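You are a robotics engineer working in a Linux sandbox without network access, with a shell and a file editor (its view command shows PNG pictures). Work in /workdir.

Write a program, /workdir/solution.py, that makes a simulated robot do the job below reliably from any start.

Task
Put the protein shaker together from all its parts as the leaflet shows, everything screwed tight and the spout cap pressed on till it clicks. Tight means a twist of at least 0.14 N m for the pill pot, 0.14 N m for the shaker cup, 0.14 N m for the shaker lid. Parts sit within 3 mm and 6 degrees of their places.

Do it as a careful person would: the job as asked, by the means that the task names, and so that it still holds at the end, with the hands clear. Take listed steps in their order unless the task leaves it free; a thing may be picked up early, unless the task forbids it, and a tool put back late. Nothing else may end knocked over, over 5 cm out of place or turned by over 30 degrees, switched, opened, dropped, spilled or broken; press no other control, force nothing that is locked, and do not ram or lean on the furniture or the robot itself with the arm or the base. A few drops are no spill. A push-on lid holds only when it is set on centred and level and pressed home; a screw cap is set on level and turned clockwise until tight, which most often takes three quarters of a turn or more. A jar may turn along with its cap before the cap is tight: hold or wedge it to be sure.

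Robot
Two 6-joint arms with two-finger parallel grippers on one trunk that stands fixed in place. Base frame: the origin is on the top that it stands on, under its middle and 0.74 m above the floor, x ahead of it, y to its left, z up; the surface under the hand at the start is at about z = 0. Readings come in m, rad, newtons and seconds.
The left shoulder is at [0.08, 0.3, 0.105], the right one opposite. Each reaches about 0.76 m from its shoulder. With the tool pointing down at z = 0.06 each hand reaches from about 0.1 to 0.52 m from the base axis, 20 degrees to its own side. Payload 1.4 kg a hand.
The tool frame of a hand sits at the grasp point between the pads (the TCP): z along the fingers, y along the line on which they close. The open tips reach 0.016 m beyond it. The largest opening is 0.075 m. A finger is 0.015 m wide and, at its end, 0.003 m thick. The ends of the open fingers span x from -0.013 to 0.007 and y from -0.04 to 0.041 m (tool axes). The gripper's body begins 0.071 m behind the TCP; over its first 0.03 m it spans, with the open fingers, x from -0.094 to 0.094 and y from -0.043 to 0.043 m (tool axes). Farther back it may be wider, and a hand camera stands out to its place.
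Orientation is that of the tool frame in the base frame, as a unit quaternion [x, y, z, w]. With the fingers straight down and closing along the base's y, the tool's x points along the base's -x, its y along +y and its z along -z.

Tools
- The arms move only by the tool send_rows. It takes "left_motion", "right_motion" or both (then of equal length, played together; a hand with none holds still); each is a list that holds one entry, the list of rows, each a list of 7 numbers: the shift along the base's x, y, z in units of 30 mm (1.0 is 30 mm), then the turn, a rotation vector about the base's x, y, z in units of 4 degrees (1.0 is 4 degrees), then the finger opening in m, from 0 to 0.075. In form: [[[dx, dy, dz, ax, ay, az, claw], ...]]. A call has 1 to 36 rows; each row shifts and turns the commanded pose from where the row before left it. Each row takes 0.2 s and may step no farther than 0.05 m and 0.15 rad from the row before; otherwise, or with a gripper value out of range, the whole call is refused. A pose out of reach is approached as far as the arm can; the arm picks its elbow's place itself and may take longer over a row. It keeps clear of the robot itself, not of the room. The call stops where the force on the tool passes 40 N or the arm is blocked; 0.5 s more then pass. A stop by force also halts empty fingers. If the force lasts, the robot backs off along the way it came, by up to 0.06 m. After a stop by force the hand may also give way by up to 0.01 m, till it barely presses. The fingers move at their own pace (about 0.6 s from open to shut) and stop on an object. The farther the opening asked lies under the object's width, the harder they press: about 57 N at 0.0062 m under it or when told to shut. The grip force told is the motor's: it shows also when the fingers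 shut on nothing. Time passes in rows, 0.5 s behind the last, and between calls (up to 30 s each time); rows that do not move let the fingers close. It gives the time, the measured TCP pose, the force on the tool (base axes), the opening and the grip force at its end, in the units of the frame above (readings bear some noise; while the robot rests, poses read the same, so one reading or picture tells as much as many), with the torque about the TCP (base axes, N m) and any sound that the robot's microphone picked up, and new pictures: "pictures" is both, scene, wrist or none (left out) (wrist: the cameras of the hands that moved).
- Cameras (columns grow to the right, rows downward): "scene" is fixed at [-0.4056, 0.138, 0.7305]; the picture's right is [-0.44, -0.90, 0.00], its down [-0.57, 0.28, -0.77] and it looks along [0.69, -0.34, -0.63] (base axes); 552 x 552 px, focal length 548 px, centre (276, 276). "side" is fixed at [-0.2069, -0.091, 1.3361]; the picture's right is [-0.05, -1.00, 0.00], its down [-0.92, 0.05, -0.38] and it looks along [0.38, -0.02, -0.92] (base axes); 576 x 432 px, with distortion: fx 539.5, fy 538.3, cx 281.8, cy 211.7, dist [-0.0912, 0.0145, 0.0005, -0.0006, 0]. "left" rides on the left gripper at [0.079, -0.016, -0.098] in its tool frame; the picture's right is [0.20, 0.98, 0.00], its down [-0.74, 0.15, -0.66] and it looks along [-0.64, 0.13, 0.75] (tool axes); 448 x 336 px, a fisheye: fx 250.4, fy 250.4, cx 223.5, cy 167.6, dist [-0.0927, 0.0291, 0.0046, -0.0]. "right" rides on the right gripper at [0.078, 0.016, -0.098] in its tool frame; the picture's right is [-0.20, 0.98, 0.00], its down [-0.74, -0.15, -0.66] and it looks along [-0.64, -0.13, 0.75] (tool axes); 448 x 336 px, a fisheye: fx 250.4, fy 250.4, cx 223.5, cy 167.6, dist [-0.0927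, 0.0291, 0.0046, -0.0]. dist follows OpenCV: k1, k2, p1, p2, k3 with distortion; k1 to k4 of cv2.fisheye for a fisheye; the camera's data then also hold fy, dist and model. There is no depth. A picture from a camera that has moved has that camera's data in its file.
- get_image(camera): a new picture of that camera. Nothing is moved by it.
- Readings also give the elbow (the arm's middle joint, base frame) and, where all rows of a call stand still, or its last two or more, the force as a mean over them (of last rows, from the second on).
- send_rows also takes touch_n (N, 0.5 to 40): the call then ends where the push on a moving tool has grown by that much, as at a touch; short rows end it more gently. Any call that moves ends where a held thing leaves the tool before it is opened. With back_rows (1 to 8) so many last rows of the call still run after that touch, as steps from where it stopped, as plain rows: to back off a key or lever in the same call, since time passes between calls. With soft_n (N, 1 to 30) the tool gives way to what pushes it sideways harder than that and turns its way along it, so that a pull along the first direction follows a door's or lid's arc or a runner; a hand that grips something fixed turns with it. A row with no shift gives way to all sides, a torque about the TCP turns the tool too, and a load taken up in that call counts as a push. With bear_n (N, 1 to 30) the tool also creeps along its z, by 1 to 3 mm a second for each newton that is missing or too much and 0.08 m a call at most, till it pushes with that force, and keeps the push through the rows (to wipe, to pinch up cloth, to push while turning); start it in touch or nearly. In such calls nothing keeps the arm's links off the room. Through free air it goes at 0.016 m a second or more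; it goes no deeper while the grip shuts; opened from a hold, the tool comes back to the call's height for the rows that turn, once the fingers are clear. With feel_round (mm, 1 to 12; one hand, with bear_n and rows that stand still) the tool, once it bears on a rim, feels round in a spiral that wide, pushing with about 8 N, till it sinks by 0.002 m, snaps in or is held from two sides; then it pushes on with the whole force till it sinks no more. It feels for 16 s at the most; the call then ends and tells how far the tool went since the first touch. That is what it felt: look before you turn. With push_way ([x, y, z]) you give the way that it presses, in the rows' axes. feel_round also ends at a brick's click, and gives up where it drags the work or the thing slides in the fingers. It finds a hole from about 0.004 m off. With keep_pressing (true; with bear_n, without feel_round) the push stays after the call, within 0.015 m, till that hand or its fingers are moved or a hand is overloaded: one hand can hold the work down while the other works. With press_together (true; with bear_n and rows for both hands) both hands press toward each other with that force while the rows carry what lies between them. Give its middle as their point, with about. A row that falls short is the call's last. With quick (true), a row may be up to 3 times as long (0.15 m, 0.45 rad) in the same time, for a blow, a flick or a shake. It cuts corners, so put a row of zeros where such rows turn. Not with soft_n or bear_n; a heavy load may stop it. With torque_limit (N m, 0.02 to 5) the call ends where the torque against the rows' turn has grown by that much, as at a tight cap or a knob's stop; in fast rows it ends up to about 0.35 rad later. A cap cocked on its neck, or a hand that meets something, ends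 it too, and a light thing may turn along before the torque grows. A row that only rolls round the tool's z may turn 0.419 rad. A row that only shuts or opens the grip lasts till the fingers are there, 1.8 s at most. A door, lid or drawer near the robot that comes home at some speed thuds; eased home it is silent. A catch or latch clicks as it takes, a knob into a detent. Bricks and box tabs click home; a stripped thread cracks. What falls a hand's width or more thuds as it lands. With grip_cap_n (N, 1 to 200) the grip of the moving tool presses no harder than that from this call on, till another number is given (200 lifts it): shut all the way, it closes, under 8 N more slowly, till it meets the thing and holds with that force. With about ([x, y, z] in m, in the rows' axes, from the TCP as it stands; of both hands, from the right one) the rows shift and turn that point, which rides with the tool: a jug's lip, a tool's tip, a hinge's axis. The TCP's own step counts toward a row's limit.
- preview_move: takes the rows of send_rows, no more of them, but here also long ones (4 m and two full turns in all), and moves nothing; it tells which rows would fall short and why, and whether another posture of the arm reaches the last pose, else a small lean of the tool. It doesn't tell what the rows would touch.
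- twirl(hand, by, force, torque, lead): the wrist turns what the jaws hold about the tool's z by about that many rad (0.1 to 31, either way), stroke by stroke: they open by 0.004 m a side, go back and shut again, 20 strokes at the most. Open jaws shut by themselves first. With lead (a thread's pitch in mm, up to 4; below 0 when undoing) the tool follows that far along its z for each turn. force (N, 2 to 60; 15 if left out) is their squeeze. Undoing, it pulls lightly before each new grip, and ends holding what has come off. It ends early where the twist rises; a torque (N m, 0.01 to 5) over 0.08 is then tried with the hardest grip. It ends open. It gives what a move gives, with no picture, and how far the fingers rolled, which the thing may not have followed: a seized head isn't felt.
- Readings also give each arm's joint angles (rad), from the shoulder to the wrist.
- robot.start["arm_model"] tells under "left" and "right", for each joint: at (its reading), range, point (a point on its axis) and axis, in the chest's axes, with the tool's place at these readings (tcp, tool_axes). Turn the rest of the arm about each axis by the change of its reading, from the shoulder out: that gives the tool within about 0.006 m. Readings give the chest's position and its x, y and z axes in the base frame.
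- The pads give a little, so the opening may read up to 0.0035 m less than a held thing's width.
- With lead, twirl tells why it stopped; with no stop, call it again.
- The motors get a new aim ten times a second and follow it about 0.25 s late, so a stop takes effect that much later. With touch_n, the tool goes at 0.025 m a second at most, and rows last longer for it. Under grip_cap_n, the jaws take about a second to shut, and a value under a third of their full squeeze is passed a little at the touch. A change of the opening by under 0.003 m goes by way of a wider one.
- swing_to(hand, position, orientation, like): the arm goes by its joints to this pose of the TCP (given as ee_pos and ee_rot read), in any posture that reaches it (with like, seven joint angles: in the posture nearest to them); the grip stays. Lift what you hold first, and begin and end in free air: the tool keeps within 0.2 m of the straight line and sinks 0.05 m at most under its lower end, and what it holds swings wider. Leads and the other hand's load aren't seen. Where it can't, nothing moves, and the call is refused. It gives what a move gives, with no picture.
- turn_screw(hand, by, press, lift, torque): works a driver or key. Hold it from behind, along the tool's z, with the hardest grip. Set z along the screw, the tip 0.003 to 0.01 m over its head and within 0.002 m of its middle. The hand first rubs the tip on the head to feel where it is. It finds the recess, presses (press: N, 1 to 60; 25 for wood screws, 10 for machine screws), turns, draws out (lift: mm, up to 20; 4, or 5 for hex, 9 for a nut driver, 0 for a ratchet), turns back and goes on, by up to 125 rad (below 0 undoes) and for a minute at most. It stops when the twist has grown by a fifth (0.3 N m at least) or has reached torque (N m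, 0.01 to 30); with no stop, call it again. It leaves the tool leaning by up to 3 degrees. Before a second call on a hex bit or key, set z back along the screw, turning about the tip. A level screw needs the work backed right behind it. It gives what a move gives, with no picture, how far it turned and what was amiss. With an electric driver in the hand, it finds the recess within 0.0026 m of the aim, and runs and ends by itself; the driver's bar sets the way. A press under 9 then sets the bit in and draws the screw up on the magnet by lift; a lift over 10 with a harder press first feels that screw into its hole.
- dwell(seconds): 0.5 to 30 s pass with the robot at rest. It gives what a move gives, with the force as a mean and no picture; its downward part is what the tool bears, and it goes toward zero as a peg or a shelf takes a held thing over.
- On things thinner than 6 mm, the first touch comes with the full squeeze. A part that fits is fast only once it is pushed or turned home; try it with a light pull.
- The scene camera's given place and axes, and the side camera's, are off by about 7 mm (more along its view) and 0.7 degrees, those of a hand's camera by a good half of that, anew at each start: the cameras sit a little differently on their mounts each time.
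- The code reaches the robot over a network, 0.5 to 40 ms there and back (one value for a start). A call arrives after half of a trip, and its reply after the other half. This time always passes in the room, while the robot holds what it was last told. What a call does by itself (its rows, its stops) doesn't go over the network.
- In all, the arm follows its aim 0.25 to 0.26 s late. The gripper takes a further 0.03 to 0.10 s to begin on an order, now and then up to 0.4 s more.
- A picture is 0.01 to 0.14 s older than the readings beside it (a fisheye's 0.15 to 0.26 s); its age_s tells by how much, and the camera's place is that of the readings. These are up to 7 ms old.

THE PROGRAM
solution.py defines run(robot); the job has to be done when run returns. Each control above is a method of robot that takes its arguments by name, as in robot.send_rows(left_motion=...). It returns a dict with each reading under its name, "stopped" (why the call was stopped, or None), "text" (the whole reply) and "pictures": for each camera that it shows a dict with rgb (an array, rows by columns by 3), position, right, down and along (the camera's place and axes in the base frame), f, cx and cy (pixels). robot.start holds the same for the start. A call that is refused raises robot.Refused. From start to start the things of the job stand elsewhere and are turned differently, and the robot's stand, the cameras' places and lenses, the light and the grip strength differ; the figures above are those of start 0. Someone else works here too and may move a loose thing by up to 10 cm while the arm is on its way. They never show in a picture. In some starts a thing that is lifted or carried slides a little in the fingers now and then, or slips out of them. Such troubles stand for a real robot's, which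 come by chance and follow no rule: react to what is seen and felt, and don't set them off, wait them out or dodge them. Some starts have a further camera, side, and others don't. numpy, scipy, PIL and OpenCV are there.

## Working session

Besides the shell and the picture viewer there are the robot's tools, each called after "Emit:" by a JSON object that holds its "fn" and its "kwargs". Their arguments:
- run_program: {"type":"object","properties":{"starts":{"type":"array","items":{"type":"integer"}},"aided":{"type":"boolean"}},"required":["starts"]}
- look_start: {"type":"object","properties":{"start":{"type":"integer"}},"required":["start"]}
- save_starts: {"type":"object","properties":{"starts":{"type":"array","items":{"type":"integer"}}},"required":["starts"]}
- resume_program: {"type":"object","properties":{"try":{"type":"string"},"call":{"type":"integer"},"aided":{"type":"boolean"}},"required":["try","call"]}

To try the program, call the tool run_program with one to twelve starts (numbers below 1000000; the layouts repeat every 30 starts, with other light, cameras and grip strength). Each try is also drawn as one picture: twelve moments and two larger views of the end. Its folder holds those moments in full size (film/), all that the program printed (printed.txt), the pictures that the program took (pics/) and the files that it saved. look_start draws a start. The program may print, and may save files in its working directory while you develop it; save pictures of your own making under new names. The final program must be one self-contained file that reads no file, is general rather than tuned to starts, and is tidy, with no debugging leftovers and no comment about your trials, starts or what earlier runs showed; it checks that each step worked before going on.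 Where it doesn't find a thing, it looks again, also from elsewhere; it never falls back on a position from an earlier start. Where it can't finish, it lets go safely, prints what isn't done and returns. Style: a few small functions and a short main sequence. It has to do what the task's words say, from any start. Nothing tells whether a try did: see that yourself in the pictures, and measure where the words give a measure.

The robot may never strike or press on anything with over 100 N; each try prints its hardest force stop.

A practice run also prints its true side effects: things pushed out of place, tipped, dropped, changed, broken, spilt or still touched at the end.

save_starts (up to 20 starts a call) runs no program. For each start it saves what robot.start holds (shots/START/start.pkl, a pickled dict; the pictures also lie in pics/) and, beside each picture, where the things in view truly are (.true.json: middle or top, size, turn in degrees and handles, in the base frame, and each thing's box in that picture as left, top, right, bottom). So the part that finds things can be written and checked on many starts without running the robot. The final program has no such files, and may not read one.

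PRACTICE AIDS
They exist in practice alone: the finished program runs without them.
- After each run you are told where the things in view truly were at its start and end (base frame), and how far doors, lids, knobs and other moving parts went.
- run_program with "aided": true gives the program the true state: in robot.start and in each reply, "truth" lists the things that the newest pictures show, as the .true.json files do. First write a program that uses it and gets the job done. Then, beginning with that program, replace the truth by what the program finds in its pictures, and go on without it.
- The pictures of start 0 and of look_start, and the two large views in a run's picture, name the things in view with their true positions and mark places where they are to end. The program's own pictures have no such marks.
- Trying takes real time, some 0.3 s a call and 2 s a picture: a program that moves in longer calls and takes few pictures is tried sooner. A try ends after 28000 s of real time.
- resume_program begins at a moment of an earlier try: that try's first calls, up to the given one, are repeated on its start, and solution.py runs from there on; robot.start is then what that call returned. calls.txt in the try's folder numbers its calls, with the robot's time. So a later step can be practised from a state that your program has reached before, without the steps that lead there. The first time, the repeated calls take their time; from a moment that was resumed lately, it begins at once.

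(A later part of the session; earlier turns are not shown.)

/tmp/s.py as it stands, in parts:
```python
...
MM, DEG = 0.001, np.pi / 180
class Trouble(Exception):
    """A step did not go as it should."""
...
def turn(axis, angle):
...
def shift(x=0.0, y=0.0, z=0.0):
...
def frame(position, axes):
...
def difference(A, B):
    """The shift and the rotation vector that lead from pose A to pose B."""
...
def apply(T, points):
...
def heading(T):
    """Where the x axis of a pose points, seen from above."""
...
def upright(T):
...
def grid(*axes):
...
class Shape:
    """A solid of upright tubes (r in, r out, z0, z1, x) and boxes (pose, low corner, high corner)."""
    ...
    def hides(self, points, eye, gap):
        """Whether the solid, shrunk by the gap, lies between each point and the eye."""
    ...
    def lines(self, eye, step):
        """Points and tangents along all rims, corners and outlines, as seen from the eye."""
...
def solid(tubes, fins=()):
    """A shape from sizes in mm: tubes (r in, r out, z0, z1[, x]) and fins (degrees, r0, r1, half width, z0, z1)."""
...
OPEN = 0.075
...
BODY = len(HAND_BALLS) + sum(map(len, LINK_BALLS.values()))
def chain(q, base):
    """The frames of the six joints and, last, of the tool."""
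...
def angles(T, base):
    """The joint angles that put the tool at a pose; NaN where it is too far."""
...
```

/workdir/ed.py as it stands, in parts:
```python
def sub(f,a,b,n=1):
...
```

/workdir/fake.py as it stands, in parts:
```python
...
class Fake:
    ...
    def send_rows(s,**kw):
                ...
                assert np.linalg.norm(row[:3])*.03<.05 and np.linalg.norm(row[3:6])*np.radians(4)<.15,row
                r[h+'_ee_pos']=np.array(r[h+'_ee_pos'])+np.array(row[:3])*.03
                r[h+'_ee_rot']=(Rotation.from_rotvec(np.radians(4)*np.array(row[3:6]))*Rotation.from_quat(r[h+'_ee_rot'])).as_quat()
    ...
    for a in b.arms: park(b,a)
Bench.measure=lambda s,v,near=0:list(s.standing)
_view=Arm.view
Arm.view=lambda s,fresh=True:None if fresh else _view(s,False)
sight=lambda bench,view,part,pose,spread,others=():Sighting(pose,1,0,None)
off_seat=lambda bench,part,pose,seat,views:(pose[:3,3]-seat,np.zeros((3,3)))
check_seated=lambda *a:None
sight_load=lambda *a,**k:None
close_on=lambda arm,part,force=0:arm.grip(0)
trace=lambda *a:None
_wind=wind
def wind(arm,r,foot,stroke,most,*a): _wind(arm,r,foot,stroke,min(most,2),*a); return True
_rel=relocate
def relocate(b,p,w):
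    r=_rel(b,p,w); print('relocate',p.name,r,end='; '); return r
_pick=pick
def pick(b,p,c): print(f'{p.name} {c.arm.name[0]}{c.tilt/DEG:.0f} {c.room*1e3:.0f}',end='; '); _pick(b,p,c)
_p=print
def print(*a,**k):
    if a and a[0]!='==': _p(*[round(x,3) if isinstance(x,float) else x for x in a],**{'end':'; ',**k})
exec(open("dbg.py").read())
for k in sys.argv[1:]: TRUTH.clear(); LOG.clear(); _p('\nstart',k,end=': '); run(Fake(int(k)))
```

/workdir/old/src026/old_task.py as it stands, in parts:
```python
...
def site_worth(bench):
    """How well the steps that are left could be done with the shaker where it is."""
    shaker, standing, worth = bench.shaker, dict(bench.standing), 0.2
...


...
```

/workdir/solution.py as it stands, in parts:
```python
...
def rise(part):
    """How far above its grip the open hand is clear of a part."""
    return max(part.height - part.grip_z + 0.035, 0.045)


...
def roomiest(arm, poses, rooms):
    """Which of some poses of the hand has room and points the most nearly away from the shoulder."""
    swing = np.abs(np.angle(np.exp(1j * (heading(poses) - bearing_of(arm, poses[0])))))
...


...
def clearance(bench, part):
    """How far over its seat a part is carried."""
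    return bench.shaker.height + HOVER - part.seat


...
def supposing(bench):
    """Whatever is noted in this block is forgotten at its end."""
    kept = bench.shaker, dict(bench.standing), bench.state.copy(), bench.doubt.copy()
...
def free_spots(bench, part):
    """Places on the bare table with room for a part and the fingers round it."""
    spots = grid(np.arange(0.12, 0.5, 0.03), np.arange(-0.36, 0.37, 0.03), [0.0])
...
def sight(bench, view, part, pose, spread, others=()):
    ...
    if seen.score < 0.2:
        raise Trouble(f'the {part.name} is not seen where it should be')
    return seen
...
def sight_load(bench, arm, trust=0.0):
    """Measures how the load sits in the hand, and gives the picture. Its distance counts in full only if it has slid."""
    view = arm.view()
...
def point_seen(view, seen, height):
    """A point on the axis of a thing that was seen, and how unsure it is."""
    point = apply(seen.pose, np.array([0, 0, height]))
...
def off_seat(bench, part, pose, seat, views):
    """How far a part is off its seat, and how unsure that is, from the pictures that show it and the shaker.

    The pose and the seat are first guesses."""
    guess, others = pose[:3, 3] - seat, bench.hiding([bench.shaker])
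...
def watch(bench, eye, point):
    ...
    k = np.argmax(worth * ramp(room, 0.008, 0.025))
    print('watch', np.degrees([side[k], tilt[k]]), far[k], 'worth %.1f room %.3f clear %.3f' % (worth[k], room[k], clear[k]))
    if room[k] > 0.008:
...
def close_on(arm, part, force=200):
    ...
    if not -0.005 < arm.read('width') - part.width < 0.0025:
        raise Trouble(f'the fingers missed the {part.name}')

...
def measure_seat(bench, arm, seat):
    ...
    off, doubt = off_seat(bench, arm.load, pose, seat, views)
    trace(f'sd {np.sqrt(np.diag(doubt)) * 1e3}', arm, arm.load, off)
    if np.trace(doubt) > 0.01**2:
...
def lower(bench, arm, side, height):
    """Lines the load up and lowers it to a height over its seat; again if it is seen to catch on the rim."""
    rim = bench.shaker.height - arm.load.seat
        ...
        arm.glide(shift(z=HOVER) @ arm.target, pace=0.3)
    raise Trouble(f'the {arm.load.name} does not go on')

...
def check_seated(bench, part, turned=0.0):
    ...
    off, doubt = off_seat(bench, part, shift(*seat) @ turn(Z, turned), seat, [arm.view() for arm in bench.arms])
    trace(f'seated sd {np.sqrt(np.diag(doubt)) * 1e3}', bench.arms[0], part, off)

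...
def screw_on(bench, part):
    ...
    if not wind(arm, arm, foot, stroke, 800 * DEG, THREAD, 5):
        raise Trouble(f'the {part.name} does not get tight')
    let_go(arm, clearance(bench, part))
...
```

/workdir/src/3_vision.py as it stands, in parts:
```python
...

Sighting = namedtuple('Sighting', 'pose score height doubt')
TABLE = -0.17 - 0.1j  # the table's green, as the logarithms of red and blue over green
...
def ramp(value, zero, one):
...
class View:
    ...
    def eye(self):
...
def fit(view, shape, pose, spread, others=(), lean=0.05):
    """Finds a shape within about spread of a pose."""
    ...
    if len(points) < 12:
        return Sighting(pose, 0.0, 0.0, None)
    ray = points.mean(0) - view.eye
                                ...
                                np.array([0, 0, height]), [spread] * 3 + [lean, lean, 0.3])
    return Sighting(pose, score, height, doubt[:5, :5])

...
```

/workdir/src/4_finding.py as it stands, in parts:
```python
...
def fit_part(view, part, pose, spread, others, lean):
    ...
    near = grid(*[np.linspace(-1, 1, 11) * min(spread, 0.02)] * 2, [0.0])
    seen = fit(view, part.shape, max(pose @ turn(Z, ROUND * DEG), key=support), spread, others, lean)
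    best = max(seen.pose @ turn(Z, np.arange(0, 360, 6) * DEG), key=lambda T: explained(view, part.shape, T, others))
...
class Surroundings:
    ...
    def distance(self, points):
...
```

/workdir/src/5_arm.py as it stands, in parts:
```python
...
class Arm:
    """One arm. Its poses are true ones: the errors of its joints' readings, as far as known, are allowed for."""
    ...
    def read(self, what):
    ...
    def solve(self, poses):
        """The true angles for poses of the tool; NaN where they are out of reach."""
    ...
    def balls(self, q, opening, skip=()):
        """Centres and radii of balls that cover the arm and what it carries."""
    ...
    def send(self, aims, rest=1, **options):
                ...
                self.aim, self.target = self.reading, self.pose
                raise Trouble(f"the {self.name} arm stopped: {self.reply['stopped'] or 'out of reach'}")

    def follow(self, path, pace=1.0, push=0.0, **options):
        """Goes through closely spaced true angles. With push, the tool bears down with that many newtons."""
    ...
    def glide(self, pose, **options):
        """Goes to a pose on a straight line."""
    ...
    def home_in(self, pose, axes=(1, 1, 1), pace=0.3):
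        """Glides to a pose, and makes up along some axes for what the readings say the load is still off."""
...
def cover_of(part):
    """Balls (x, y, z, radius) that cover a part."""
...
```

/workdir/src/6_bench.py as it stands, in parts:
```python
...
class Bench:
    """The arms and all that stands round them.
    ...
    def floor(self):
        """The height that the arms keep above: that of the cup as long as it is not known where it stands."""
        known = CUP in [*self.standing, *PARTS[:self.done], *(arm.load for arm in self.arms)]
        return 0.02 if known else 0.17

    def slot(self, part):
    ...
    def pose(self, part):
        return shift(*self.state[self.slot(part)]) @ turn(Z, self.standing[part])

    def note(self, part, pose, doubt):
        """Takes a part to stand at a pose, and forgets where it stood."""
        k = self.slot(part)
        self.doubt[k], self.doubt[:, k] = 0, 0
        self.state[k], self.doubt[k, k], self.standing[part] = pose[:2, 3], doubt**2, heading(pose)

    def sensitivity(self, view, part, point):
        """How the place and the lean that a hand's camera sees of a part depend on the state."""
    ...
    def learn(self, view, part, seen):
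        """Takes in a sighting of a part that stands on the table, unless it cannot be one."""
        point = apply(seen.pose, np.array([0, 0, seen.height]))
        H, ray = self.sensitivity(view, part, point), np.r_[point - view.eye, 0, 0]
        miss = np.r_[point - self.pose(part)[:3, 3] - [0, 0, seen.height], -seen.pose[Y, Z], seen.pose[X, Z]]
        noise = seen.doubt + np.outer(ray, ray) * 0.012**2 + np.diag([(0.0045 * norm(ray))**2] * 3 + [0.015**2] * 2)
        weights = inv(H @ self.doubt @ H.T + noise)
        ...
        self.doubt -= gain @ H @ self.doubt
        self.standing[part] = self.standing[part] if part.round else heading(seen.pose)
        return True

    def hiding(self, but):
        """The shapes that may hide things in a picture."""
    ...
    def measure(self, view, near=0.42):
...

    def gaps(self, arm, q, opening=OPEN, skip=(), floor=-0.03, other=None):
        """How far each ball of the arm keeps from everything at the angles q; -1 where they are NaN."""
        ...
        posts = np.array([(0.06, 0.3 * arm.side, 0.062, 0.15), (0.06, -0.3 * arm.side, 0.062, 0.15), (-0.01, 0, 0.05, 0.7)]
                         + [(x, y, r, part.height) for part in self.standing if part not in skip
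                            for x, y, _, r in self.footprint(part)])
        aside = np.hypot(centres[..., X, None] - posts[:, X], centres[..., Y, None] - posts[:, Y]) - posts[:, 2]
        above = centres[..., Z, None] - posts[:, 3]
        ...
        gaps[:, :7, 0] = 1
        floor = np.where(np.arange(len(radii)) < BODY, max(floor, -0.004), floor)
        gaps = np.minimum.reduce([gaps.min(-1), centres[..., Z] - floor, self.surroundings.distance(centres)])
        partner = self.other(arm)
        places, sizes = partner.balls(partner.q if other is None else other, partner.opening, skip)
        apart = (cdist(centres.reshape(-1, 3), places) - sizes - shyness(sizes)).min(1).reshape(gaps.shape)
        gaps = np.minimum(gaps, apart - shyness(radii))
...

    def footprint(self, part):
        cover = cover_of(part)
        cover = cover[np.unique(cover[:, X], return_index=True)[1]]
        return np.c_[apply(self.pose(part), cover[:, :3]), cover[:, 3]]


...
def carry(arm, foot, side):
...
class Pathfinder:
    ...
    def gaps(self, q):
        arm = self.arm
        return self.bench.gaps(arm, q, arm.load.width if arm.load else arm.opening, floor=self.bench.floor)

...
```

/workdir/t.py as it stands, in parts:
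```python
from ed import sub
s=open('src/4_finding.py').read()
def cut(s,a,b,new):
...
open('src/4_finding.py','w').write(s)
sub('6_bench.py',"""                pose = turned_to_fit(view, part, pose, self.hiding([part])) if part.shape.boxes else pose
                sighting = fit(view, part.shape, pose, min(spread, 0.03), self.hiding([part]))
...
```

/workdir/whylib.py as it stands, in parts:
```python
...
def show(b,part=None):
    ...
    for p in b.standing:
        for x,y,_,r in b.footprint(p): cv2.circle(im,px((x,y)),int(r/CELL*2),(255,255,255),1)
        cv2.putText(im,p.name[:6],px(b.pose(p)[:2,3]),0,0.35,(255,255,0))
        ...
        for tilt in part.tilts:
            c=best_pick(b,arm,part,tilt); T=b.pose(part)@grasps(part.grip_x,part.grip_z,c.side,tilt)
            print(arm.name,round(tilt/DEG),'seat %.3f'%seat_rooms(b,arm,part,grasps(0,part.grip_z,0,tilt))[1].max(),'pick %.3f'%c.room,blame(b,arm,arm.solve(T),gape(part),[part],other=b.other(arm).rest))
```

```bash
cd /workdir && mkdir -p old/src026b && cp src/*.py old/src026b/ && cat > src/2_parts.py <<'E'

# ---------------------------------------------------------------- the parts, in the leaflet's order

ROUND = np.arange(-180, 180, 15) * DEG


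class Grip:
    """Where the ends of the pads go on a part: height, width and x in mm, and the headings that the hand may have."""

    def __init__(self, z, width, x=0, sides=ROUND):
        self.z, self.width, self.x, self.sides = z * MM, width * MM, x * MM, sides
        self.gape = min(self.width + 0.018, OPEN)

    def poses(self, tilt, sides=None):
        """Poses of the tool in the part's frame. The hand's camera is under the fingers if the tilt is above 0."""
        sides = self.sides if sides is None else sides
        return shift(self.x, 0, self.z) @ turn(Z, sides) @ turn(Y, np.pi - tilt) @ shift(-0.002, 0, -0.012)


class Part:
    """A part standing upright. Sizes are given in mm and angles in degrees.

    seat: height of its foot in the finished shaker. grip, tilts: how it is held to be put there.
    waist: another grip, just for moving it. falls: how far it may lie tipped over.
    coloured: the height from which it has its colour."""

    def __init__(self, name, colour, shape, seat, grip, tilts, waist=None, falls=(), coloured=0):
        self.name, self.colour, self.shape, self.seat, self.coloured = name, colour, shape, seat * MM, coloured * MM
        self.grip, self.tilts, self.waist = grip, np.array(tilts) * DEG, waist or grip
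        self.corners, _ = shape.lines(np.array([0, 0, 1.0]), 0.004)
        self.radius = max([shape.tubes[0, 1]] + [high[X] for _, _, high in shape.boxes])
        self.reach, self.height = norm(self.corners[:, :2], axis=1).max(), self.corners[:, Z].max()
        self.round = not shape.boxes and not shape.tubes[:, 4].any()
        self.middle = np.array([0, 0, self.height / 2])
        self.rests = [self.resting(turn(Y, angle * DEG)) for angle in (0, *falls)]

    def resting(self, attitude):
        """The pose in which the part touches the table with its middle over the origin."""
        x, y, _ = apply(attitude, self.middle)
        return shift(-x, -y, -apply(attitude, self.corners)[:, Z].min()) @ attitude


POWDER_POT = Part('powder pot', 'black', solid([(23.1, 28.8, 0, 39.6), (23.1, 24.3, 39.6, 49), (0, 23.1, 0, 3.3)]),
                  0, Grip(22, 58), (0, 15, 30), falls=(90, 180))
SCOOP = Part('scoop', 'blue', solid([(15.7, 17.9, 0, 20.5), (0, 15.7, 0, 1.5)], [(0, 15.3, 17.3, 5.9, 20.5, 42.3)]),
             4, Grip(38, 12, 16, np.array([0, np.pi])), (0, 15), Grip(11, 36), (90, -90, -148))
PILL_POT = Part('pill pot', 'orange', solid([(22.9, 29, 0, 28.1), (22.9, 24.4, 28.1, 37.7), (0, 22.9, 0, 12.3)]),
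                40, Grip(14, 58), (0, 15, 30), falls=(90, 180))
DIVIDER = Part('divider', 'white', solid([(0, 6, 0, 24.2)], [(a, 6, 21.8, 1.2, 0, 13.3) for a in (0, 120, 240)]),
               53, Grip(20.5, 12), (0, 15), falls=(-90, -113))
CUP = Part('cup', 'teal', solid([(23.2, 28.8, 0, 144.5), (23.2, 24.6, 144.5, 162.3), (20.3, 23.2, 151, 154.2)]),
           68.5, Grip(117, 58), (20, 30, 40, 50), falls=(90, 180))
LOOP = Part('carry loop', 'red', solid([(25.8, 29.6, 0, 7.4), (10.6, 14.6, 0, 7.4, 41.4)]),
            213.4, Grip(8.3, 58, sides=ROUND[np.abs(np.sin(ROUND)) < 0.6]), (30, 38, 45), Grip(7, 29, 41.4, ROUND[9:16]))
GRID = Part('mixing grid', 'yellow', solid([(19.1, 22.2, 0, 4.6), (0, 5.7, 0, 19.5)]),
            223.2, Grip(14.3, 11.5), (30, 38, 45), Grip(4, 44), (138, 180))
LID = Part('lid', 'black', solid([(8.8, 28.9, 0, 14), (8.8, 10.5, 14, 31.8)]),
           222, Grip(24, 22), (34, 40, 47), Grip(8, 58), (90, 136, 180))
CAP = Part('spout cap', 'orange', solid([(0, 14.9, 0, 19.5)]), 238.5, Grip(13.3, 30), (34, 40, 47), Grip(10, 30), (90, 180))
PARTS = [POWDER_POT, SCOOP, PILL_POT, DIVIDER, CUP, LOOP, GRID, LID, CAP]


def stack(parts, gap=0.0):
    """The first parts put together, the last a gap over its seat, as one round part that is held by its top vessel."""
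    feet = {part: part.seat + gap * (part is parts[-1]) for part in parts if part is not SCOOP}
    tubes = np.vstack([part.shape.tubes + [0, 0, z, z, 0] for part, z in feet.items()])
    top = [part for part in parts if part in (POWDER_POT, PILL_POT, CUP)][-1]
    return Part('shaker', top.colour, Shape(tubes[tubes[:, 4] == 0]), 0, Grip((top.seat + top.grip.z) / MM, 58),
                top.tilts / DEG, falls=(90, 180), coloured=top.seat / MM)
E
python3 - <<'E'
from ed import sub
# vision: keep the ray through the edges that were seen
sub('3_vision.py',"'pose score height doubt'","'pose score height ray doubt'")
sub('3_vision.py',"return Sighting(pose, 0.0, 0.0, None)","return Sighting(pose, 0.0, 0.0, None, None)")
sub('3_vision.py',"return Sighting(pose, score, height, doubt[:5, :5])","return Sighting(pose, score, height, ray + best, doubt[:5, :5])")
sub('4_finding.py',"max(pose @ turn(Z, ROUND * DEG), key=support)","max(pose @ turn(Z, ROUND), key=support)")
# arm
sub('5_arm.py',"""                raise Trouble(f"the {self.name} arm stopped: {self.reply['stopped'] or 'out of reach'}")
""","""                raise Trouble(self.reply['stopped'] or f'the {self.name} arm cannot reach')
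        if self.load and self.read('width') < 0.005:
            raise Trouble(f'the {self.load.name} has slipped out')
""")
# bench
sub('6_bench.py','''        """The height that the arms keep above: that of the cup as long as it is not known where it stands."""
        known = CUP in [*self.standing, *PARTS[:self.done], *(arm.load for arm in self.arms)]
        return 0.02 if known else 0.17
''','''        """The height that the arms keep above: that of the tallest part that might be anywhere."""
        lost = {self.shaker, *PARTS[self.done:]} - {*self.standing, *(arm.load for arm in self.arms)}
        return max([0.02] + [part.height + 0.008 for part in lost])
''')
sub('6_bench.py',"return shift(*self.state[self.slot(part)]) @ turn(Z, self.standing[part])","return shift(*self.state[self.slot(part)]) @ self.standing[part]")
sub('6_bench.py',"""        k = self.slot(part)
        self.doubt[k], self.doubt[:, k] = 0, 0
        self.state[k], self.doubt[k, k], self.standing[part] = pose[:2, 3], doubt**2, heading(pose)
""","""        k, place = self.slot(part), apply(pose, part.middle)[:2]
        self.doubt[k], self.doubt[:, k] = 0, 0
        self.state[k], self.doubt[k, k], self.standing[part] = place, doubt**2, shift(*-place) @ pose

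    def build(self, done, gap=0.0):
        \"\"\"Takes so many parts to be put together, the last of them a gap over its seat.\"\"\"
        before, self.shaker, self.done = self.shaker, stack(PARTS[:done], gap), done
        self.standing[self.shaker] = self.standing.pop(before)
        self.standing.pop(PARTS[done - 1], None)
""")
sub('6_bench.py',"""        point = apply(seen.pose, np.array([0, 0, seen.height]))
        H, ray = self.sensitivity(view, part, point), np.r_[point - view.eye, 0, 0]
        miss = np.r_[point - self.pose(part)[:3, 3] - [0, 0, seen.height], -seen.pose[Y, Z], seen.pose[X, Z]]
""","""        rest = turn(Z, heading(seen.pose) - heading(self.standing[part])) @ self.standing[part]
        pose = shift(*self.state[self.slot(part)]) @ rest
        point, expected = (apply(T, np.array([0, 0, seen.height])) for T in (seen.pose, pose))
        H, ray = self.sensitivity(view, part, point), np.r_[seen.ray, 0, 0]
        miss = np.r_[point - expected, np.cross(pose[:3, Z], seen.pose[:3, Z])[:2]]
""")
sub('6_bench.py',"        self.standing[part] = self.standing[part] if part.round else heading(seen.pose)\n","        self.standing[part] = rest\n")
sub('6_bench.py',"def gaps(self, arm, q, opening=OPEN, skip=(), floor=-0.03, other=None):","def gaps(self, arm, q, opening=OPEN, skip=(), floor=-0.004, other=None):")
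sub('6_bench.py',"""                         + [(x, y, r, part.height) for part in self.standing if part not in skip
                            for x, y, _, r in self.footprint(part)])
""","""                         + [post for part in self.standing if part not in skip for post in self.posts(part)])
""")
sub('6_bench.py',"""        floor = np.where(np.arange(len(radii)) < BODY, max(floor, -0.004), floor)
        gaps = np.minimum.reduce([gaps.min(-1), centres[..., Z] - floor, self.surroundings.distance(centres)])
        partner = self.other(arm)
        places, sizes = partner.balls(partner.q if other is None else other, partner.opening, skip)
""","""        over = radii + (centres[..., Z] - radii - floor) * np.where(np.arange(len(radii)) < BODY, 1, 4)
        gaps = np.minimum.reduce([gaps.min(-1), over, self.surroundings.distance(centres)])
        partner = self.other(arm)
        places, sizes = partner.balls(*((partner.q, partner.read('width')) if other is None else (other, OPEN)), skip)
""")
sub('6_bench.py',"""    def footprint(self, part):
        cover = cover_of(part)
        cover = cover[np.unique(cover[:, X], return_index=True)[1]]
        return np.c_[apply(self.pose(part), cover[:, :3]), cover[:, 3]]
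""","""    def posts(self, part):
        \"\"\"Upright cylinders (x, y, radius, height) that cover a part.\"\"\"
        cover, pose = cover_of(part), self.pose(part)
        top = np.full(len(cover), apply(pose, part.corners)[:, Z].max())
        return np.array(list({*map(tuple, np.c_[apply(pose, cover[:, :3])[:, :2], cover[:, 3], top].round(4))}))
""")
sub('6_bench.py',"arm.load.width if arm.load else arm.opening","max(arm.opening, arm.read('width'))")
E
cat > src/7_task.py <<'E'

# ---------------------------------------------------------------- choosing how to do a step

Pick = namedtuple('Pick', 'room arm grip tilt side')
Twist = namedtuple('Twist', 'room holder hold tilt stroke')
ENOUGH, AMPLE, HOVER = 0.003, 0.02, 0.02

# For each screwed part: where one hand may hold the shaker (height in mm, tilt), and the tilts of the hand that turns.
HOLDS = {PILL_POT: ([(25, -45)], (60, 67, -55)),
         CUP: ([(54, -60)], (30, 45, 60)),
         LID: ([(95, 75), (112, 85), (100, -65)], (35, 47, 60))}


def rise(bench, part):
    """How far above its grip the open hand is clear of a part."""
    return max(part.height - part.grip.z + 0.025, 0.045)


def bearing_of(arm, pose):
    return np.arctan2(*(pose - arm.base)[[Y, X], 3])


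def wrapped(angle):
    return np.angle(np.exp(1j * angle))


def roomiest(arm, poses, rooms):
    """Which of some poses of the hand has room and points the most nearly away from the shoulder."""
    return np.argmax(np.minimum(rooms, AMPLE) - 0.003 * np.abs(wrapped(heading(poses) - bearing_of(arm, poses[0]))))


def room_from_above(bench, arm, poses, grip, skip, height):
    """The room that the hand has at poses of a grip, and on its way down to them."""
    q = arm.solve(np.stack([poses, shift(z=height) @ poses]))
    return bench.room(arm, q, grip.gape, skip, other=bench.other(arm).rest).min(0)


def best_pick(bench, arm, part, grip, tilt):
    poses = bench.pose(part) @ grip.poses(tilt)
    rooms = room_from_above(bench, arm, poses, grip, [part], rise(bench, part))
    k = roomiest(arm, poses, np.where(np.abs(poses[:, Z, Y]) < 0.1, rooms, -1))
    return Pick(rooms[k], arm, grip, tilt, grip.sides[k])


def seat_of(bench, part):
    return bench.pose(bench.shaker)[:3, 3] + [0, 0, part.seat]


def clearance(bench, part):
    """How far over its seat a part is carried."""
    return bench.shaker.height + HOVER - part.seat


def seat_rooms(bench, arm, part, hand):
    """Poses of a hand, given in a part's frame, as it holds the part on the shaker, and the room at each."""
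    poses = shift(*seat_of(bench, part)) @ turn(Z, ROUND) @ hand
    return poses, room_from_above(bench, arm, poses, part.grip, [part, bench.shaker], clearance(bench, part))


def drawn_back(pose):
    return pose @ shift(z=-0.06)


def best_twist(bench, part):
    """How one hand had best hold the shaker while the other screws a part on: the longer the stroke the better."""
    def rooms_at(arm, poses, gape, other):
        return bench.room(arm, arm.solve(np.stack([poses, drawn_back(poses)])), gape, [part, bench.shaker], other=other).min(0)

    (ways, tilts), foot = HOLDS[part], shift(*seat_of(bench, POWDER_POT))
    holds = np.concatenate([Grip(z, 58).poses(tilt * DEG) for z, tilt in ways])
    grips = shift(*seat_of(bench, part)) @ np.stack([part.grip.poses(tilt * DEG) for tilt in tilts])
    options = [(-1, Twist(-1, None, None, 0, None))]
    for holder, turner in (bench.arms, bench.arms[::-1]):
        holding = rooms_at(holder, foot @ holds, OPEN, turner.rest)
        for k in np.flatnonzero(holding > min(holding.max(), ENOUGH) - 0.001) if holding.max() > -1 else ():
            rooms = np.minimum(rooms_at(turner, grips, part.grip.gape, holder.solve(foot @ holds[k])), holding[k])
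            for steps in range(1, 8):
                rooms = np.minimum(rooms, np.roll(rooms, 1, 1))
                i, j = np.unravel_index(rooms.argmax(), rooms.shape)
                twist = Twist(rooms[i, j], holder, holds[k], tilts[i] * DEG, ROUND[j] - np.array([0, steps * 15 * DEG]))
                options += [(min(twist.room, 0.012) + 0.003 * np.log(steps), twist)] * (steps > 2)
    return max(options, key=lambda option: option[0])[1]


def plan(bench, part):
    """The pick that leaves the most room for bringing a part to the shaker, and the room there is at the shaker."""
    picks, at_shaker = [Pick(-1, None, None, 0, 0)], -1
    twisting = best_twist(bench, part).room if part in HOLDS else 1
    for arm in bench.arms:
        for tilt in part.tilts:
            seating = seat_rooms(bench, arm, part, part.grip.poses(tilt, 0))[1].max()
            if seating > -1:
                pick = best_pick(bench, arm, part, part.grip, tilt)
                picks.append(pick._replace(room=min(seating, pick.room, AMPLE) - 0.004 * (tilt - part.tilts[0])))
                at_shaker = max(at_shaker, seating)
    best = max(picks, key=lambda pick: pick.room)
    return best._replace(room=min(best.room, twisting)), min(at_shaker, twisting)


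@contextmanager
def supposing(bench):
    """Whatever is noted in this block is forgotten at its end."""
    kept = bench.shaker, bench.done, dict(bench.standing), bench.state.copy(), bench.doubt.copy()
    try:
        yield
    finally:
        bench.shaker, bench.done, bench.standing, bench.state[:], bench.doubt = kept


def site_worth(bench):
    """How well the steps that are left could be done with the shaker where it is."""
    worth = 0.0
    with supposing(bench):
        for part in PARTS[bench.done:]:
            best, at_shaker = plan(bench, part)
            if at_shaker < -0.03:
                return -1
            worth += 3 * min(at_shaker, 0.012) + 0.5 * max(best.room, -0.01) - 0.02 * (best.room < ENOUGH)
            bench.build(bench.done + 1)
    return worth


def free_spots(bench, part):
    """Places on the bare table with room for a part and the fingers round it."""
    spots = grid(np.arange(0.12, 0.5, 0.035), np.arange(-0.42, 0.43, 0.035), [0.0])
    posts = np.vstack([bench.posts(other) for other in bench.standing if other is not part] + [[0, 0, 0.05, 0]])
    clear = np.minimum(bench.surroundings.distance(spots + [0, 0, 0.02]), (cdist(spots[:, :2], posts[:, :2]) - posts[:, 2]).min(1))
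    return spots[clear > part.reach + 0.025]


def best_spot(bench, arm, part, hand, worth):
    """The worth of the best place for a part that an arm holds, its hand given in the part's frame, and the part's pose there."""
    places = shift(*free_spots(bench, part).T)[:, None] @ turn(Z, ROUND)
    options = [(-1, None)]
    for poses, rooms in zip(places, room_from_above(bench, arm, places @ hand, part.waist, [part], rise(bench, part))):
        k = roomiest(arm, poses @ hand, rooms)
        if rooms[k] > ENOUGH:
            with supposing(bench):
                bench.note(part, poses[k], 0.01)
                options.append((worth(bench) + 0.1 * min(rooms[k] - AMPLE, 0), poses[k]))
    return max(options, key=lambda option: option[0])


# ---------------------------------------------------------------- looking closely

def sight_load(bench, arm, trust=0.0):
    """Measures how the load sits in the hand, and gives the picture. Its distance counts in full only if it has slid."""
    view = arm.view()
    pose = arm.pose @ arm.held
    seen = fit(view, arm.load.shape, pose, 0.006, bench.hiding([]), lean=0.03)
    if seen.score < 0.25:
        note_load(arm, seen, None, None, None, None)
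        return view
    point, change = np.array([0, 0, seen.height]), inv(pose) @ seen.pose
    moved = apply(seen.pose, point) - apply(pose, point)
    along = seen.ray * (moved @ seen.ray) / (seen.ray @ seen.ray)
    slid = norm(moved - along) > 0.0025 or change[Z, Z] < np.cos(4 * DEG)
    pose = seen.pose if slid else shift(*(moved - (1 - trust) * along)) @ pose @ turn(Z, heading(change))
    note_load(arm, seen, moved - along, along, change, slid)
    arm.held = inv(arm.pose) @ pose
    return view


def point_seen(seen, height):
    """A point on the axis of a thing that was seen, and how unsure it is."""
    lever = height - seen.height
    J = np.c_[np.eye(3), [0, -lever, 0], [lever, 0, 0]]
    doubt = J @ seen.doubt @ J.T + np.outer(seen.ray, seen.ray) * 0.015**2 + np.eye(3) * (0.001 * norm(seen.ray))**2
    return apply(seen.pose, np.array([0, 0, height])), doubt


def off_seat(bench, part, pose, seat, views):
    """How far a part is off its seat, and how unsure that is, from the pictures that show it and the shaker.

    The pose and the seat are first guesses."""
    guess, others = pose[:3, 3] - seat, bench.hiding([bench.shaker, part])
    weight, total = np.eye(3) / 0.03**2, np.zeros(3)
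    for view in views:
        shaker = fit(view, bench.shaker.shape, bench.pose(bench.shaker), 0.012, others + [(part.shape, pose)], lean=0.02)
        if shaker.score > 0.2:
            axis, doubt = point_seen(shaker, part.seat + guess[Z])
            there = frame(axis + guess * [1, 1, 0], pose[:3, :3])
            seen = fit(view, part.shape, there, 0.006, others + [(bench.shaker.shape, shaker.pose)], lean=0.02)
            if seen.score > 0.2:
                foot, more = point_seen(seen, 0)
                weight, total = weight + inv(doubt + more), total + inv(doubt + more) @ (foot - there[:3, 3])
                note_eye(view, shaker, seen, guess + foot - there[:3, 3])
    if not total.any():
        raise Trouble(f'the {part.name} is not seen at the shaker')
    return guess + inv(weight) @ total, inv(weight)


def watch(bench, eye, point, unsure):
    """Puts a hand where its camera sees a point across a direction, clear of the other hand, which will come down."""
    arm = bench.other(eye)
    side, tilt, far = grid(ROUND, np.array([15, 30, 42, 55]) * DEG, [0.19, 0.23, 0.28, 0.35, 0.45]).T
    cameras = turn(Z, side) @ turn(Y, np.pi - tilt) @ frame(np.zeros(3), eye.mount[:3, :3]) @ shift(z=-far)
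    q, rays = eye.solve(shift(*point) @ cameras @ inv(eye.mount)), cameras[:, :3, Z]
    lowest = arm.solve(shift(z=-clearance(bench, arm.load)) @ arm.pose)
    room = np.min([bench.room(eye, q, other=other) for other in (arm.q, np.where(np.isnan(lowest), arm.q, lowest))], 0)
    centres, radii = arm.balls(arm.q, arm.read('width'), [arm.load])
    centres = centres - point - [0, 0, HOVER - 0.003]
    along = np.clip(rays @ centres.T, -far[:, None], 0)
    clear = (norm(centres - along[..., None] * rays[:, None], axis=-1) - radii).min(1)
    for shape, pose in bench.hiding([bench.shaker]):
        clear[shape.hides(apply(inv(pose), point - far[:, None] * rays), apply(inv(pose), point), -0.015)] = -1
    worth = norm(np.cross(rays, unsure / norm(unsure)), axis=1) / far * ramp(clear, -0.015, 0.015) + 0.1
    k = np.argmax(worth * ramp(room, 0.008, 0.025))
    note('watch', np.degrees([side[k], tilt[k]]), far[k], 'worth %.1f room %.3f clear %.3f' % (worth[k], room[k], clear[k]))
    if room[k] > 0.008:
        eye.opening = OPEN
        travel(bench, eye, chain(q[k], eye.base)[-1])


# ---------------------------------------------------------------- handling

def close_on(arm, part, grip, force=200):
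    arm.grip(0, force)
    if not -0.005 < arm.read('width') - grip.width < 0.0025:
        raise Trouble(f'the fingers missed the {part.name}')


def pick(bench, part, choice):
    """Brings the open hand over a part and looks. Lifts the part if it is as it was thought to be, and tells whether."""
    arm, grip, height = choice.arm, choice.grip, rise(bench, part)
    before = bench.pose(part) @ grip.poses(choice.tilt, choice.side)
    park(bench, bench.other(arm))
    arm.opening = grip.gape
    travel(bench, arm, shift(z=height) @ before)
    if part not in bench.measure(arm.view(), near=0.25):
        note('not seen', part.name)
        search(bench, [part], 2)
        return False
    pose = bench.pose(part)
    hand = min(pose @ grip.poses(choice.tilt), key=lambda T: norm(difference(before, T)[3:]))
    if norm(difference(before, hand) / np.repeat([0.012, 10 * DEG], 3), np.inf) > 1:
        note('elsewhere', part.name)
        return False
    arm.glide(shift(z=height - 0.012) @ hand, rest=0)
    arm.glide(hand, pace=0.4)
    close_on(arm, part, grip)
    arm.load, arm.held = part, inv(arm.pose) @ pose
    del bench.standing[part]
    arm.glide(shift(z=height) @ hand, pace=0.4)
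    sight_load(bench, arm, trust=0.3)
    return True


def let_go(arm, height, gap=0.014):
    arm.load = None
    arm.grip(arm.read('width') + gap)
    arm.glide(shift(z=height) @ arm.target, pace=0.4)


def set_down(bench, arm, place):
    part, foot, side = arm.load, place[:3, 3], heading(place @ inv(arm.held))
    travel(bench, arm, carry(arm, foot + [0, 0, rise(bench, part)], side))
    sight_load(bench, arm)
    arm.glide(carry(arm, foot + [0, 0, 0.007], side), pace=0.4, rest=0)
    arm.glide(carry(arm, foot - [0, 0, 0.001], side), pace=0.1)
    pose = arm.pose @ arm.held
    bench.note(part, shift(*pose[:2, 3]) @ turn(Z, heading(pose)), 0.003)
    let_go(arm, rise(bench, part))
    bench.measure(arm.view(), near=0.25)


def relocate(bench, part, worth, gain=0.002):
    """Moves a part, with whichever arm can, to the spot that is worth the most. Tells whether there is a better one."""
    least = worth(bench) + gain
    for arm in sorted(bench.arms, key=lambda arm: norm((bench.pose(part) - arm.base)[:2, 3])):
        choices = [best_pick(bench, arm, part, grip, tilt * DEG) for grip in (part.grip, part.waist) for tilt in (0, 15, 30, 45)]
        choice = max(choices, key=lambda c: min(c.room, 0.012) - 0.005 * c.tilt)
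        if choice.room > 0:
            value, place = best_spot(bench, arm, part, choice.grip.poses(choice.tilt, choice.side), worth)
            note('relocate', part.name, arm.name, least, value)
            if value > least:
                if pick(bench, part, choice):
                    set_down(bench, arm, place)
                return True
    return False


def make_room(bench, part, room):
    """Moves whatever leaves more room for a part's step: a thing that is in the way, else the part, else the shaker."""
    def room_without(other):
        with supposing(bench):
            del bench.standing[other]
            return room(bench)

    def away(other):
        return lambda b: min(room(b), 0.012) + 0.02 * min(norm((b.pose(other) - b.pose(b.shaker))[:2, 3]), 0.25)

    rooms = {other: room_without(other) for other in bench.standing if other not in (part, bench.shaker)}
    in_way = [other for other in sorted(rooms, key=rooms.get, reverse=True) if rooms[other] > room(bench)]
    clearing = [other for other in in_way if rooms[other] > ENOUGH]
    for other in clearing + [part] * (part in bench.standing) + in_way[len(clearing):]:
        if relocate(bench, other, away(other), 0.006 if other is part else 0.002):
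            return
    if part not in bench.standing or not relocate(bench, bench.shaker, site_worth):
        raise Trouble(f'there is no room to put the {part.name} on')


def fetch(bench, part):
    """Picks a part up with an arm that can bring it to the shaker, after moving things if there is none. Gives the arm."""
    for _ in range(8):
        choice, _ = plan(bench, part)
        if choice.room < ENOUGH:
            make_room(bench, part, lambda b: plan(b, part)[0].room)
        elif pick(bench, part, choice):
            return choice.arm
    raise Trouble(f'the {part.name} cannot be fetched')


def take_hold(bench, arm, hand, grip, force):
    """Grips the shaker from the side, going by a close look at it. The hand is given against the shaker's foot."""
    arm.opening = grip.gape
    travel(bench, arm, drawn_back(shift(*seat_of(bench, POWDER_POT)) @ hand))
    if bench.shaker not in bench.measure(arm.view(), near=0.25):
        raise Trouble('the shaker is not seen where it should be')
    pose = shift(*seat_of(bench, POWDER_POT)) @ hand
    arm.glide(drawn_back(pose), rest=0)
    arm.home_in(pose)
    close_on(arm, bench.shaker, grip, force)
    trace('hold', arm, POWDER_POT, np.zeros(3))


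def back_off(arm):
    arm.grip(arm.read('width') + 0.018)
    arm.glide(drawn_back(arm.target), pace=0.4)


# ---------------------------------------------------------------- the steps

PITCH, THREAD = 0.003, 0.0045
HOLDING, TIGHT = 25, 0.3

# How far over its seat the lowering of a part ends: on its thread, on the spout, or where the fingers would meet the rim.
SET_AT = {SCOOP: 0.015, PILL_POT: THREAD, CUP: THREAD, LID: THREAD, CAP: 0.002}


def measure_seat(bench, arm, seat):
    """How far the load is off its seat, and how unsure that is, by the cameras of both hands."""
    views = sight_load(bench, arm), bench.other(arm).view()
    off, doubt = off_seat(bench, arm.load, arm.pose @ arm.held, seat, views)
    trace(f'sd {np.sqrt(np.diag(doubt)) * 1e3}', arm, arm.load, off)
    return off, doubt


def line_up(bench, arm, side, rim):
    """Brings the load in line with the shaker and just over its rim. Gives the seat as that arm has to aim at it."""
    seat, doubt = seat_of(bench, arm.load), np.eye(3) * 0.003**2
    for height in (0.016, 0.008, 0.003, 0.003, 0.003, 0.003):
        arm.home_in(carry(arm, seat + [0, 0, rim + height], side))
        off, noise = measure_seat(bench, arm, seat)
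        gain = doubt @ inv(doubt + noise)
        step = gain @ ((arm.pose @ arm.held)[:3, 3] - off - seat)
        seat, doubt = seat + step, doubt - gain @ doubt + np.eye(3) * 0.0004**2
        sizes, ways = np.linalg.eigh(doubt[:2, :2])
        if sizes[1] > 0.0012**2 and height > 0.005:
            watch(bench, bench.other(arm), seat + [0, 0, rim], np.r_[ways[:, 1], 0])
        elif height < 0.005 and norm(step[:2]) < 0.0005:
            break
    return seat


def lower(bench, arm, side, height):
    """Lines the load up and lowers it to a height over its seat; again if it is seen to catch on the rim."""
    rim = bench.shaker.height - arm.load.seat
    mouth = seat_of(bench, arm.load) + [0, 0, rim]
    watch(bench, bench.other(arm), mouth, mouth - (arm.pose @ arm.mount)[:3, 3])
    for _ in range(3):
        seat, past = line_up(bench, arm, side, rim), max(rim - 0.005, height)
        for level in (rim + 0.001, past):
            arm.home_in(carry(arm, seat + [0, 0, level], side), (1, 1, 0), pace=0.1)
        off, _ = measure_seat(bench, arm, seat)
        if off[Z] < past + 0.0025 and (arm.pose @ arm.held)[Z, Z] > np.cos(4 * DEG):
            arm.home_in(carry(arm, seat + [0, 0, height], side), (1, 1, 0), pace=0.1)
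            trace('lowered', arm, arm.load, np.array([0, 0, height]))
            return seat
        arm.glide(shift(z=HOVER) @ arm.target, pace=0.3)
    raise Trouble(f'the {arm.load.name} does not go on')


def press_home(arm, pose):
    """Bears down harder and harder till the load is heard to snap on."""
    for push in (6, 11, 16, 21, 27, 34):
        arm.glide(pose, pace=0.15, push=push)
        trace(f'push {push}', arm, arm.load, np.zeros(3))
        snapped = 'snap' in arm.reply['text'] or 'click' in arm.reply['text']
        if snapped:
            break
    arm.glide(pose, pace=0.15)
    if not snapped:
        raise Trouble(f'the {arm.load.name} does not click')


def check_seated(bench, part, height, turned=0.0):
    """Makes sure by the cameras of both hands that a part is in line with the shaker, at most a height over its seat."""
    seat = seat_of(bench, part)
    off, doubt = off_seat(bench, part, shift(*seat + [0, 0, height]) @ turn(Z, turned), seat, [arm.view() for arm in bench.arms])
    trace(f'seated sd {np.sqrt(np.diag(doubt)) * 1e3}', bench.arms[0], part, off)
    if np.any(np.abs(off - [0, 0, height]) > 0.003 + np.sqrt(np.diag(doubt))):
        raise Trouble(f'the {part.name} does not sit right')


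def put_on(bench, part):
    """Lays a part in or on the shaker; presses it home if it is the cap."""
    arm = fetch(bench, part)
    poses, rooms = seat_rooms(bench, arm, part, inv(arm.held))
    side = heading(poses[roomiest(arm, poses, rooms)])
    travel(bench, arm, carry(arm, seat_of(bench, part) + [0, 0, clearance(bench, part)], side))
    seat = lower(bench, arm, side, SET_AT.get(part, 0))
    if part is CAP:
        press_home(arm, carry(arm, seat, side))
    turned = heading(arm.pose @ arm.held)
    let_go(arm, clearance(bench, part), 0.008 if part.grip.width < 0.02 else 0.014)
    check_seated(bench, part, THREAD * (part in HOLDS), turned)
    bench.build(bench.done + 1, THREAD * (part in HOLDS))


def wind(bench, arm, part, twist):
    """Turns a part clockwise, stroke by stroke and down its thread, till the twist rises as soon as a stroke begins."""
    def swivel(start, end, **options):
        sides = np.linspace(start, end, 30)
        heights = np.maximum(THREAD - PITCH * (turned + np.maximum(start - sides, 0)) / (2 * np.pi), 0)
        arm.follow(angles(shift(z=heights) @ shift(*seat) @ part.grip.poses(twist.tilt, sides), arm.base), **options)

    (first, last), seat, turned = twist.stroke, seat_of(bench, part), 0.0
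    while turned < 900 * DEG:
        try:
            swivel(first, last, push=4, pace=0.5, torque_limit=TIGHT)
        except Trouble as stop:
            if 'torque' not in str(stop):
                raise
        arm.glide(arm.target, rest=0)
        gone = wrapped(first - heading(arm.pose))
        trace(f'stroke {np.degrees(gone):.0f} of {np.degrees(turned):.0f}', arm, part, np.zeros(3))
        if gone < 20 * DEG:
            return
        turned += gone
        arm.grip(part.grip.gape)
        swivel(first - gone, first)
        close_on(arm, part, part.grip)
    raise Trouble(f'the {part.name} does not get tight')


def tighten(bench, part):
    """Screws a part that is set on its thread tight, while the other hand holds the shaker."""
    twist = best_twist(bench, part)
    if twist.room < 0:
        make_room(bench, part, lambda b: best_twist(b, part).room)
        return tighten(bench, part)
    holder, turner = twist.holder, bench.other(twist.holder)
    note('twist', holder.name, twist.room * 1e3, np.degrees([heading(twist.hold), twist.tilt, *twist.stroke]))
    park(bench, turner)
    take_hold(bench, holder, twist.hold, POWDER_POT.grip, HOLDING)
    take_hold(bench, turner, shift(z=part.seat + THREAD) @ part.grip.poses(twist.tilt, twist.stroke[0]), part.grip, 200)
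    wind(bench, turner, part, twist)
    for arm in (turner, holder):
        back_off(arm)
    with supposing(bench):
        bench.build(bench.done - 1)
        check_seated(bench, part, 0)
    bench.build(bench.done)


def choose_site(bench, _):
    """Moves the powder pot, while it is empty, if there is a much better place for putting the shaker together."""
    for _ in range(3):
        if not relocate(bench, bench.shaker, site_worth, 0.015):
            return


STEPS = [(choose_site, POWDER_POT), (put_on, SCOOP), (put_on, PILL_POT), (tighten, PILL_POT), (put_on, DIVIDER),
         (put_on, CUP), (tighten, CUP), (put_on, LOOP), (put_on, GRID), (put_on, LID), (tighten, LID), (put_on, CAP)]


def run(robot):
    bench = Bench(robot)
    survey(bench)
    for step, part in STEPS:
        note('==', step.__name__, part.name)
        step(bench, part)
    for arm in bench.arms:
        park(bench, arm)
E
cat > src/dev.py <<'E'

# ================================================================ practice only
import pickle, time as _time, traceback, builtins
np.set_printoptions(precision=1, suppress=True, linewidth=200)
LOG, LINES, TRUTH = [], [], {}
TN = {'scoop': 'powder scoop', 'divider': 'pill divider', 'cup': 'shaker cup', 'lid': 'shaker lid', 'shaker': 'powder pot'}
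def note(*a):
    LINES.append(f'#{len(LOG)-1} ' + ' '.join(f'{x:.3f}' if isinstance(x, float) else str(x) for x in a))
    if globals().get('REPLAY'): builtins.print(LINES[-1])
def print(*a, **k):
    note('PRINT', *a)
    if not globals().get('REPLAY'): builtins.print(LINES[-1][:170])
class Spy:
    def __init__(s, robot):
        s.robot, s.start, s.Refused = robot, robot.start, robot.Refused
        s.keep('start', {}, robot.start)
    def keep(s, name, kw, r):
        LOG.append((name, kw, r))
        for t in r.get('truth') or []: TRUTH[t['name']] = t
        x = [l for l in r['text'].split('\n') if not l.startswith(('left_', 'right_', 'chest', 'time', 'right joints', 'left joints', 'truth', 'taken'))]
        if any(x) and name != 'start': note('TEXT', ' / '.join(x)[:200])
        return r
    def __getattr__(s, name):
        return lambda **kw: s.keep(name, kw, getattr(s.robot, name)(**kw))
def true_pose(part):
    t = TRUTH[TN.get(part.name, part.name)]; yaw = np.radians(t['yaw'] + 90 * (part is DIVIDER))
    return shift(*t['centre'][:2], t['foot_top_z'][0]) @ turn(Z, yaw) @ shift(-{LOOP: 0.013, DIVIDER: 0.005}.get(part, 0))
_run = run
def run(robot):
    t = _time.process_time()
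    try: _run(Spy(robot))
    except Exception: note(traceback.format_exc()); builtins.print('#', len(LOG), traceback.format_exc()[-330:])
    builtins.print('calls', len(LOG), 'cpu %.0f' % (_time.process_time() - t))
    if not globals().get('REPLAY'): pickle.dump(LOG, open('log.pkl', 'wb')); open('trace.txt', 'w').write('\n'.join(LINES) + '\n')
def trace(tag, arm, part, off):
    r = arm.reply; d = difference(arm.aim, arm.reading); s = ''
    if TRUTH and r.get('truth') and TN.get(part.name, part.name) in [t['name'] for t in r['truth']]:
        below = {SCOOP: POWDER_POT, PILL_POT: POWDER_POT, DIVIDER: PILL_POT, CUP: PILL_POT, CAP: LID}.get(part, CUP)
        a, b = (TRUTH[TN.get(p.name, p.name)] for p in (part, below))
        rel = true_pose(part)[:3, 3] if part is POWDER_POT else (true_pose(part) - true_pose(below))[:3, 3] - [0, 0, part.seat - below.seat]
        s = f"true {rel * 1e3} tilt {a['tilt']} {b['tilt']} yaw {a['yaw']} {b['yaw']}"
    note(arm.name[0], tag, off * 1e3, 'lag', d[:3] * 1e3, 'F', arm.read('force'), 'Tz', arm.read('ft_torque')[2], 'w', arm.read('width'), s)
def note_load(arm, seen, across, along, change, slid):
    if slid is None: note('LOAD NOT SEEN', 'score %.2f' % seen.score)
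    elif slid: note('SLID', across * 1e3, along * 1e3, 'lean %.1f' % np.degrees(np.arccos(min(change[2, 2], 1))), 'score %.2f' % seen.score)
def note_eye(view, shaker, seen, off):
    note(f'      {view.arm.name[0]} eye s {shaker.score:.2f} {seen.score:.2f}', off * 1e3)
E
python3 - <<'E'
s=open('fake.py').read()
a=s.index("Bench.measure=lambda")
s=s[:a]+'''Bench.measure=lambda s,v,near=0:list(s.standing)
_view=Arm.view
Arm.view=lambda s,fresh=True:None if fresh else _view(s,False)
off_seat=lambda bench,part,pose,seat,views:(pose[:3,3]-seat,np.eye(3)*1e-8)
check_seated=lambda *a:None
sight_load=lambda *a,**k:None
def close_on(arm,part,grip,force=0): arm.robot.robot.r[arm.name+'_width']=grip.width; arm.grip(0)
press_home=lambda *a:None
trace=lambda *a:None
def wind(bench,arm,part,twist):
    arm.follow(angles(shift(*seat_of(bench,part))@part.grip.poses(twist.tilt,np.linspace(*twist.stroke,30)),arm.base))
_p=builtins.print
_pick=pick
def pick(b,p,c): _p(f'{p.name[:5]} {c.arm.name[0]}{c.tilt/DEG:.0f} {c.room*1e3:.0f}',end='; '); return _pick(b,p,c)
_sd=set_down
def set_down(b,a,place): _p('MOVE to',(place[:2,3]*1e3).round(),end='; '); _sd(b,a,place)
def note(*a):
    if a[0]=='twist': _p(f'<{a[1][0]} {a[2]:.0f} t{a[3][1]:.0f} s{a[3][2]-a[3][3]:.0f}>',end=' ')
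    elif a[0]=='PRINT' or os.environ.get('V'): _p(*a,end='; ')
def print(*a): _p('!',*a,end='; ')
exec(open("dbg.py").read())
for k in sys.argv[1:]: TRUTH.clear(); LOG.clear(); _p('start',k,end=': '); run(Fake(int(k)))
'''
s=s.replace("""                r[h+'_ee_pos']=np.array(r[h+'_ee_pos'])""","""                if row[6]>0: r[h+'_width']=row[6]
                r[h+'_ee_pos']=np.array(r[h+'_ee_pos'])""")
open('fake.py','w').write(s)
E
sed -i "s/for x,y,_,r in b.footprint(p)/for x,y,r,_ in b.posts(p)/; s/c=best_pick(b,arm,part,tilt); T=b.pose(part)@grasps(part.grip_x,part.grip_z,c.side,tilt)/c=best_pick(b,arm,part,part.grip,tilt); T=b.pose(part)@part.grip.poses(tilt,c.side)/; s/grasps(0,part.grip_z,0,tilt)/part.grip.poses(tilt,0)/; s/gape(part)/part.grip.gape/" whylib.py
./build.sh src/dev.py && time ./dry.sh 17 3
```

```text
start 17: shake l0 28; MOVE to [260.  -0.]; scoop l0 20; # 29 
RuntimeError: dictionary changed size during iteration
calls 29 cpu 23
start 3: shake r0 20; MOVE to [225.  70.]; scoop l0 20; # 30 
RuntimeError: dictionary changed size during iteration
calls 30 cpu 29
real	0m30.286s
user	0m52.793s
sys	0m0.742s
```

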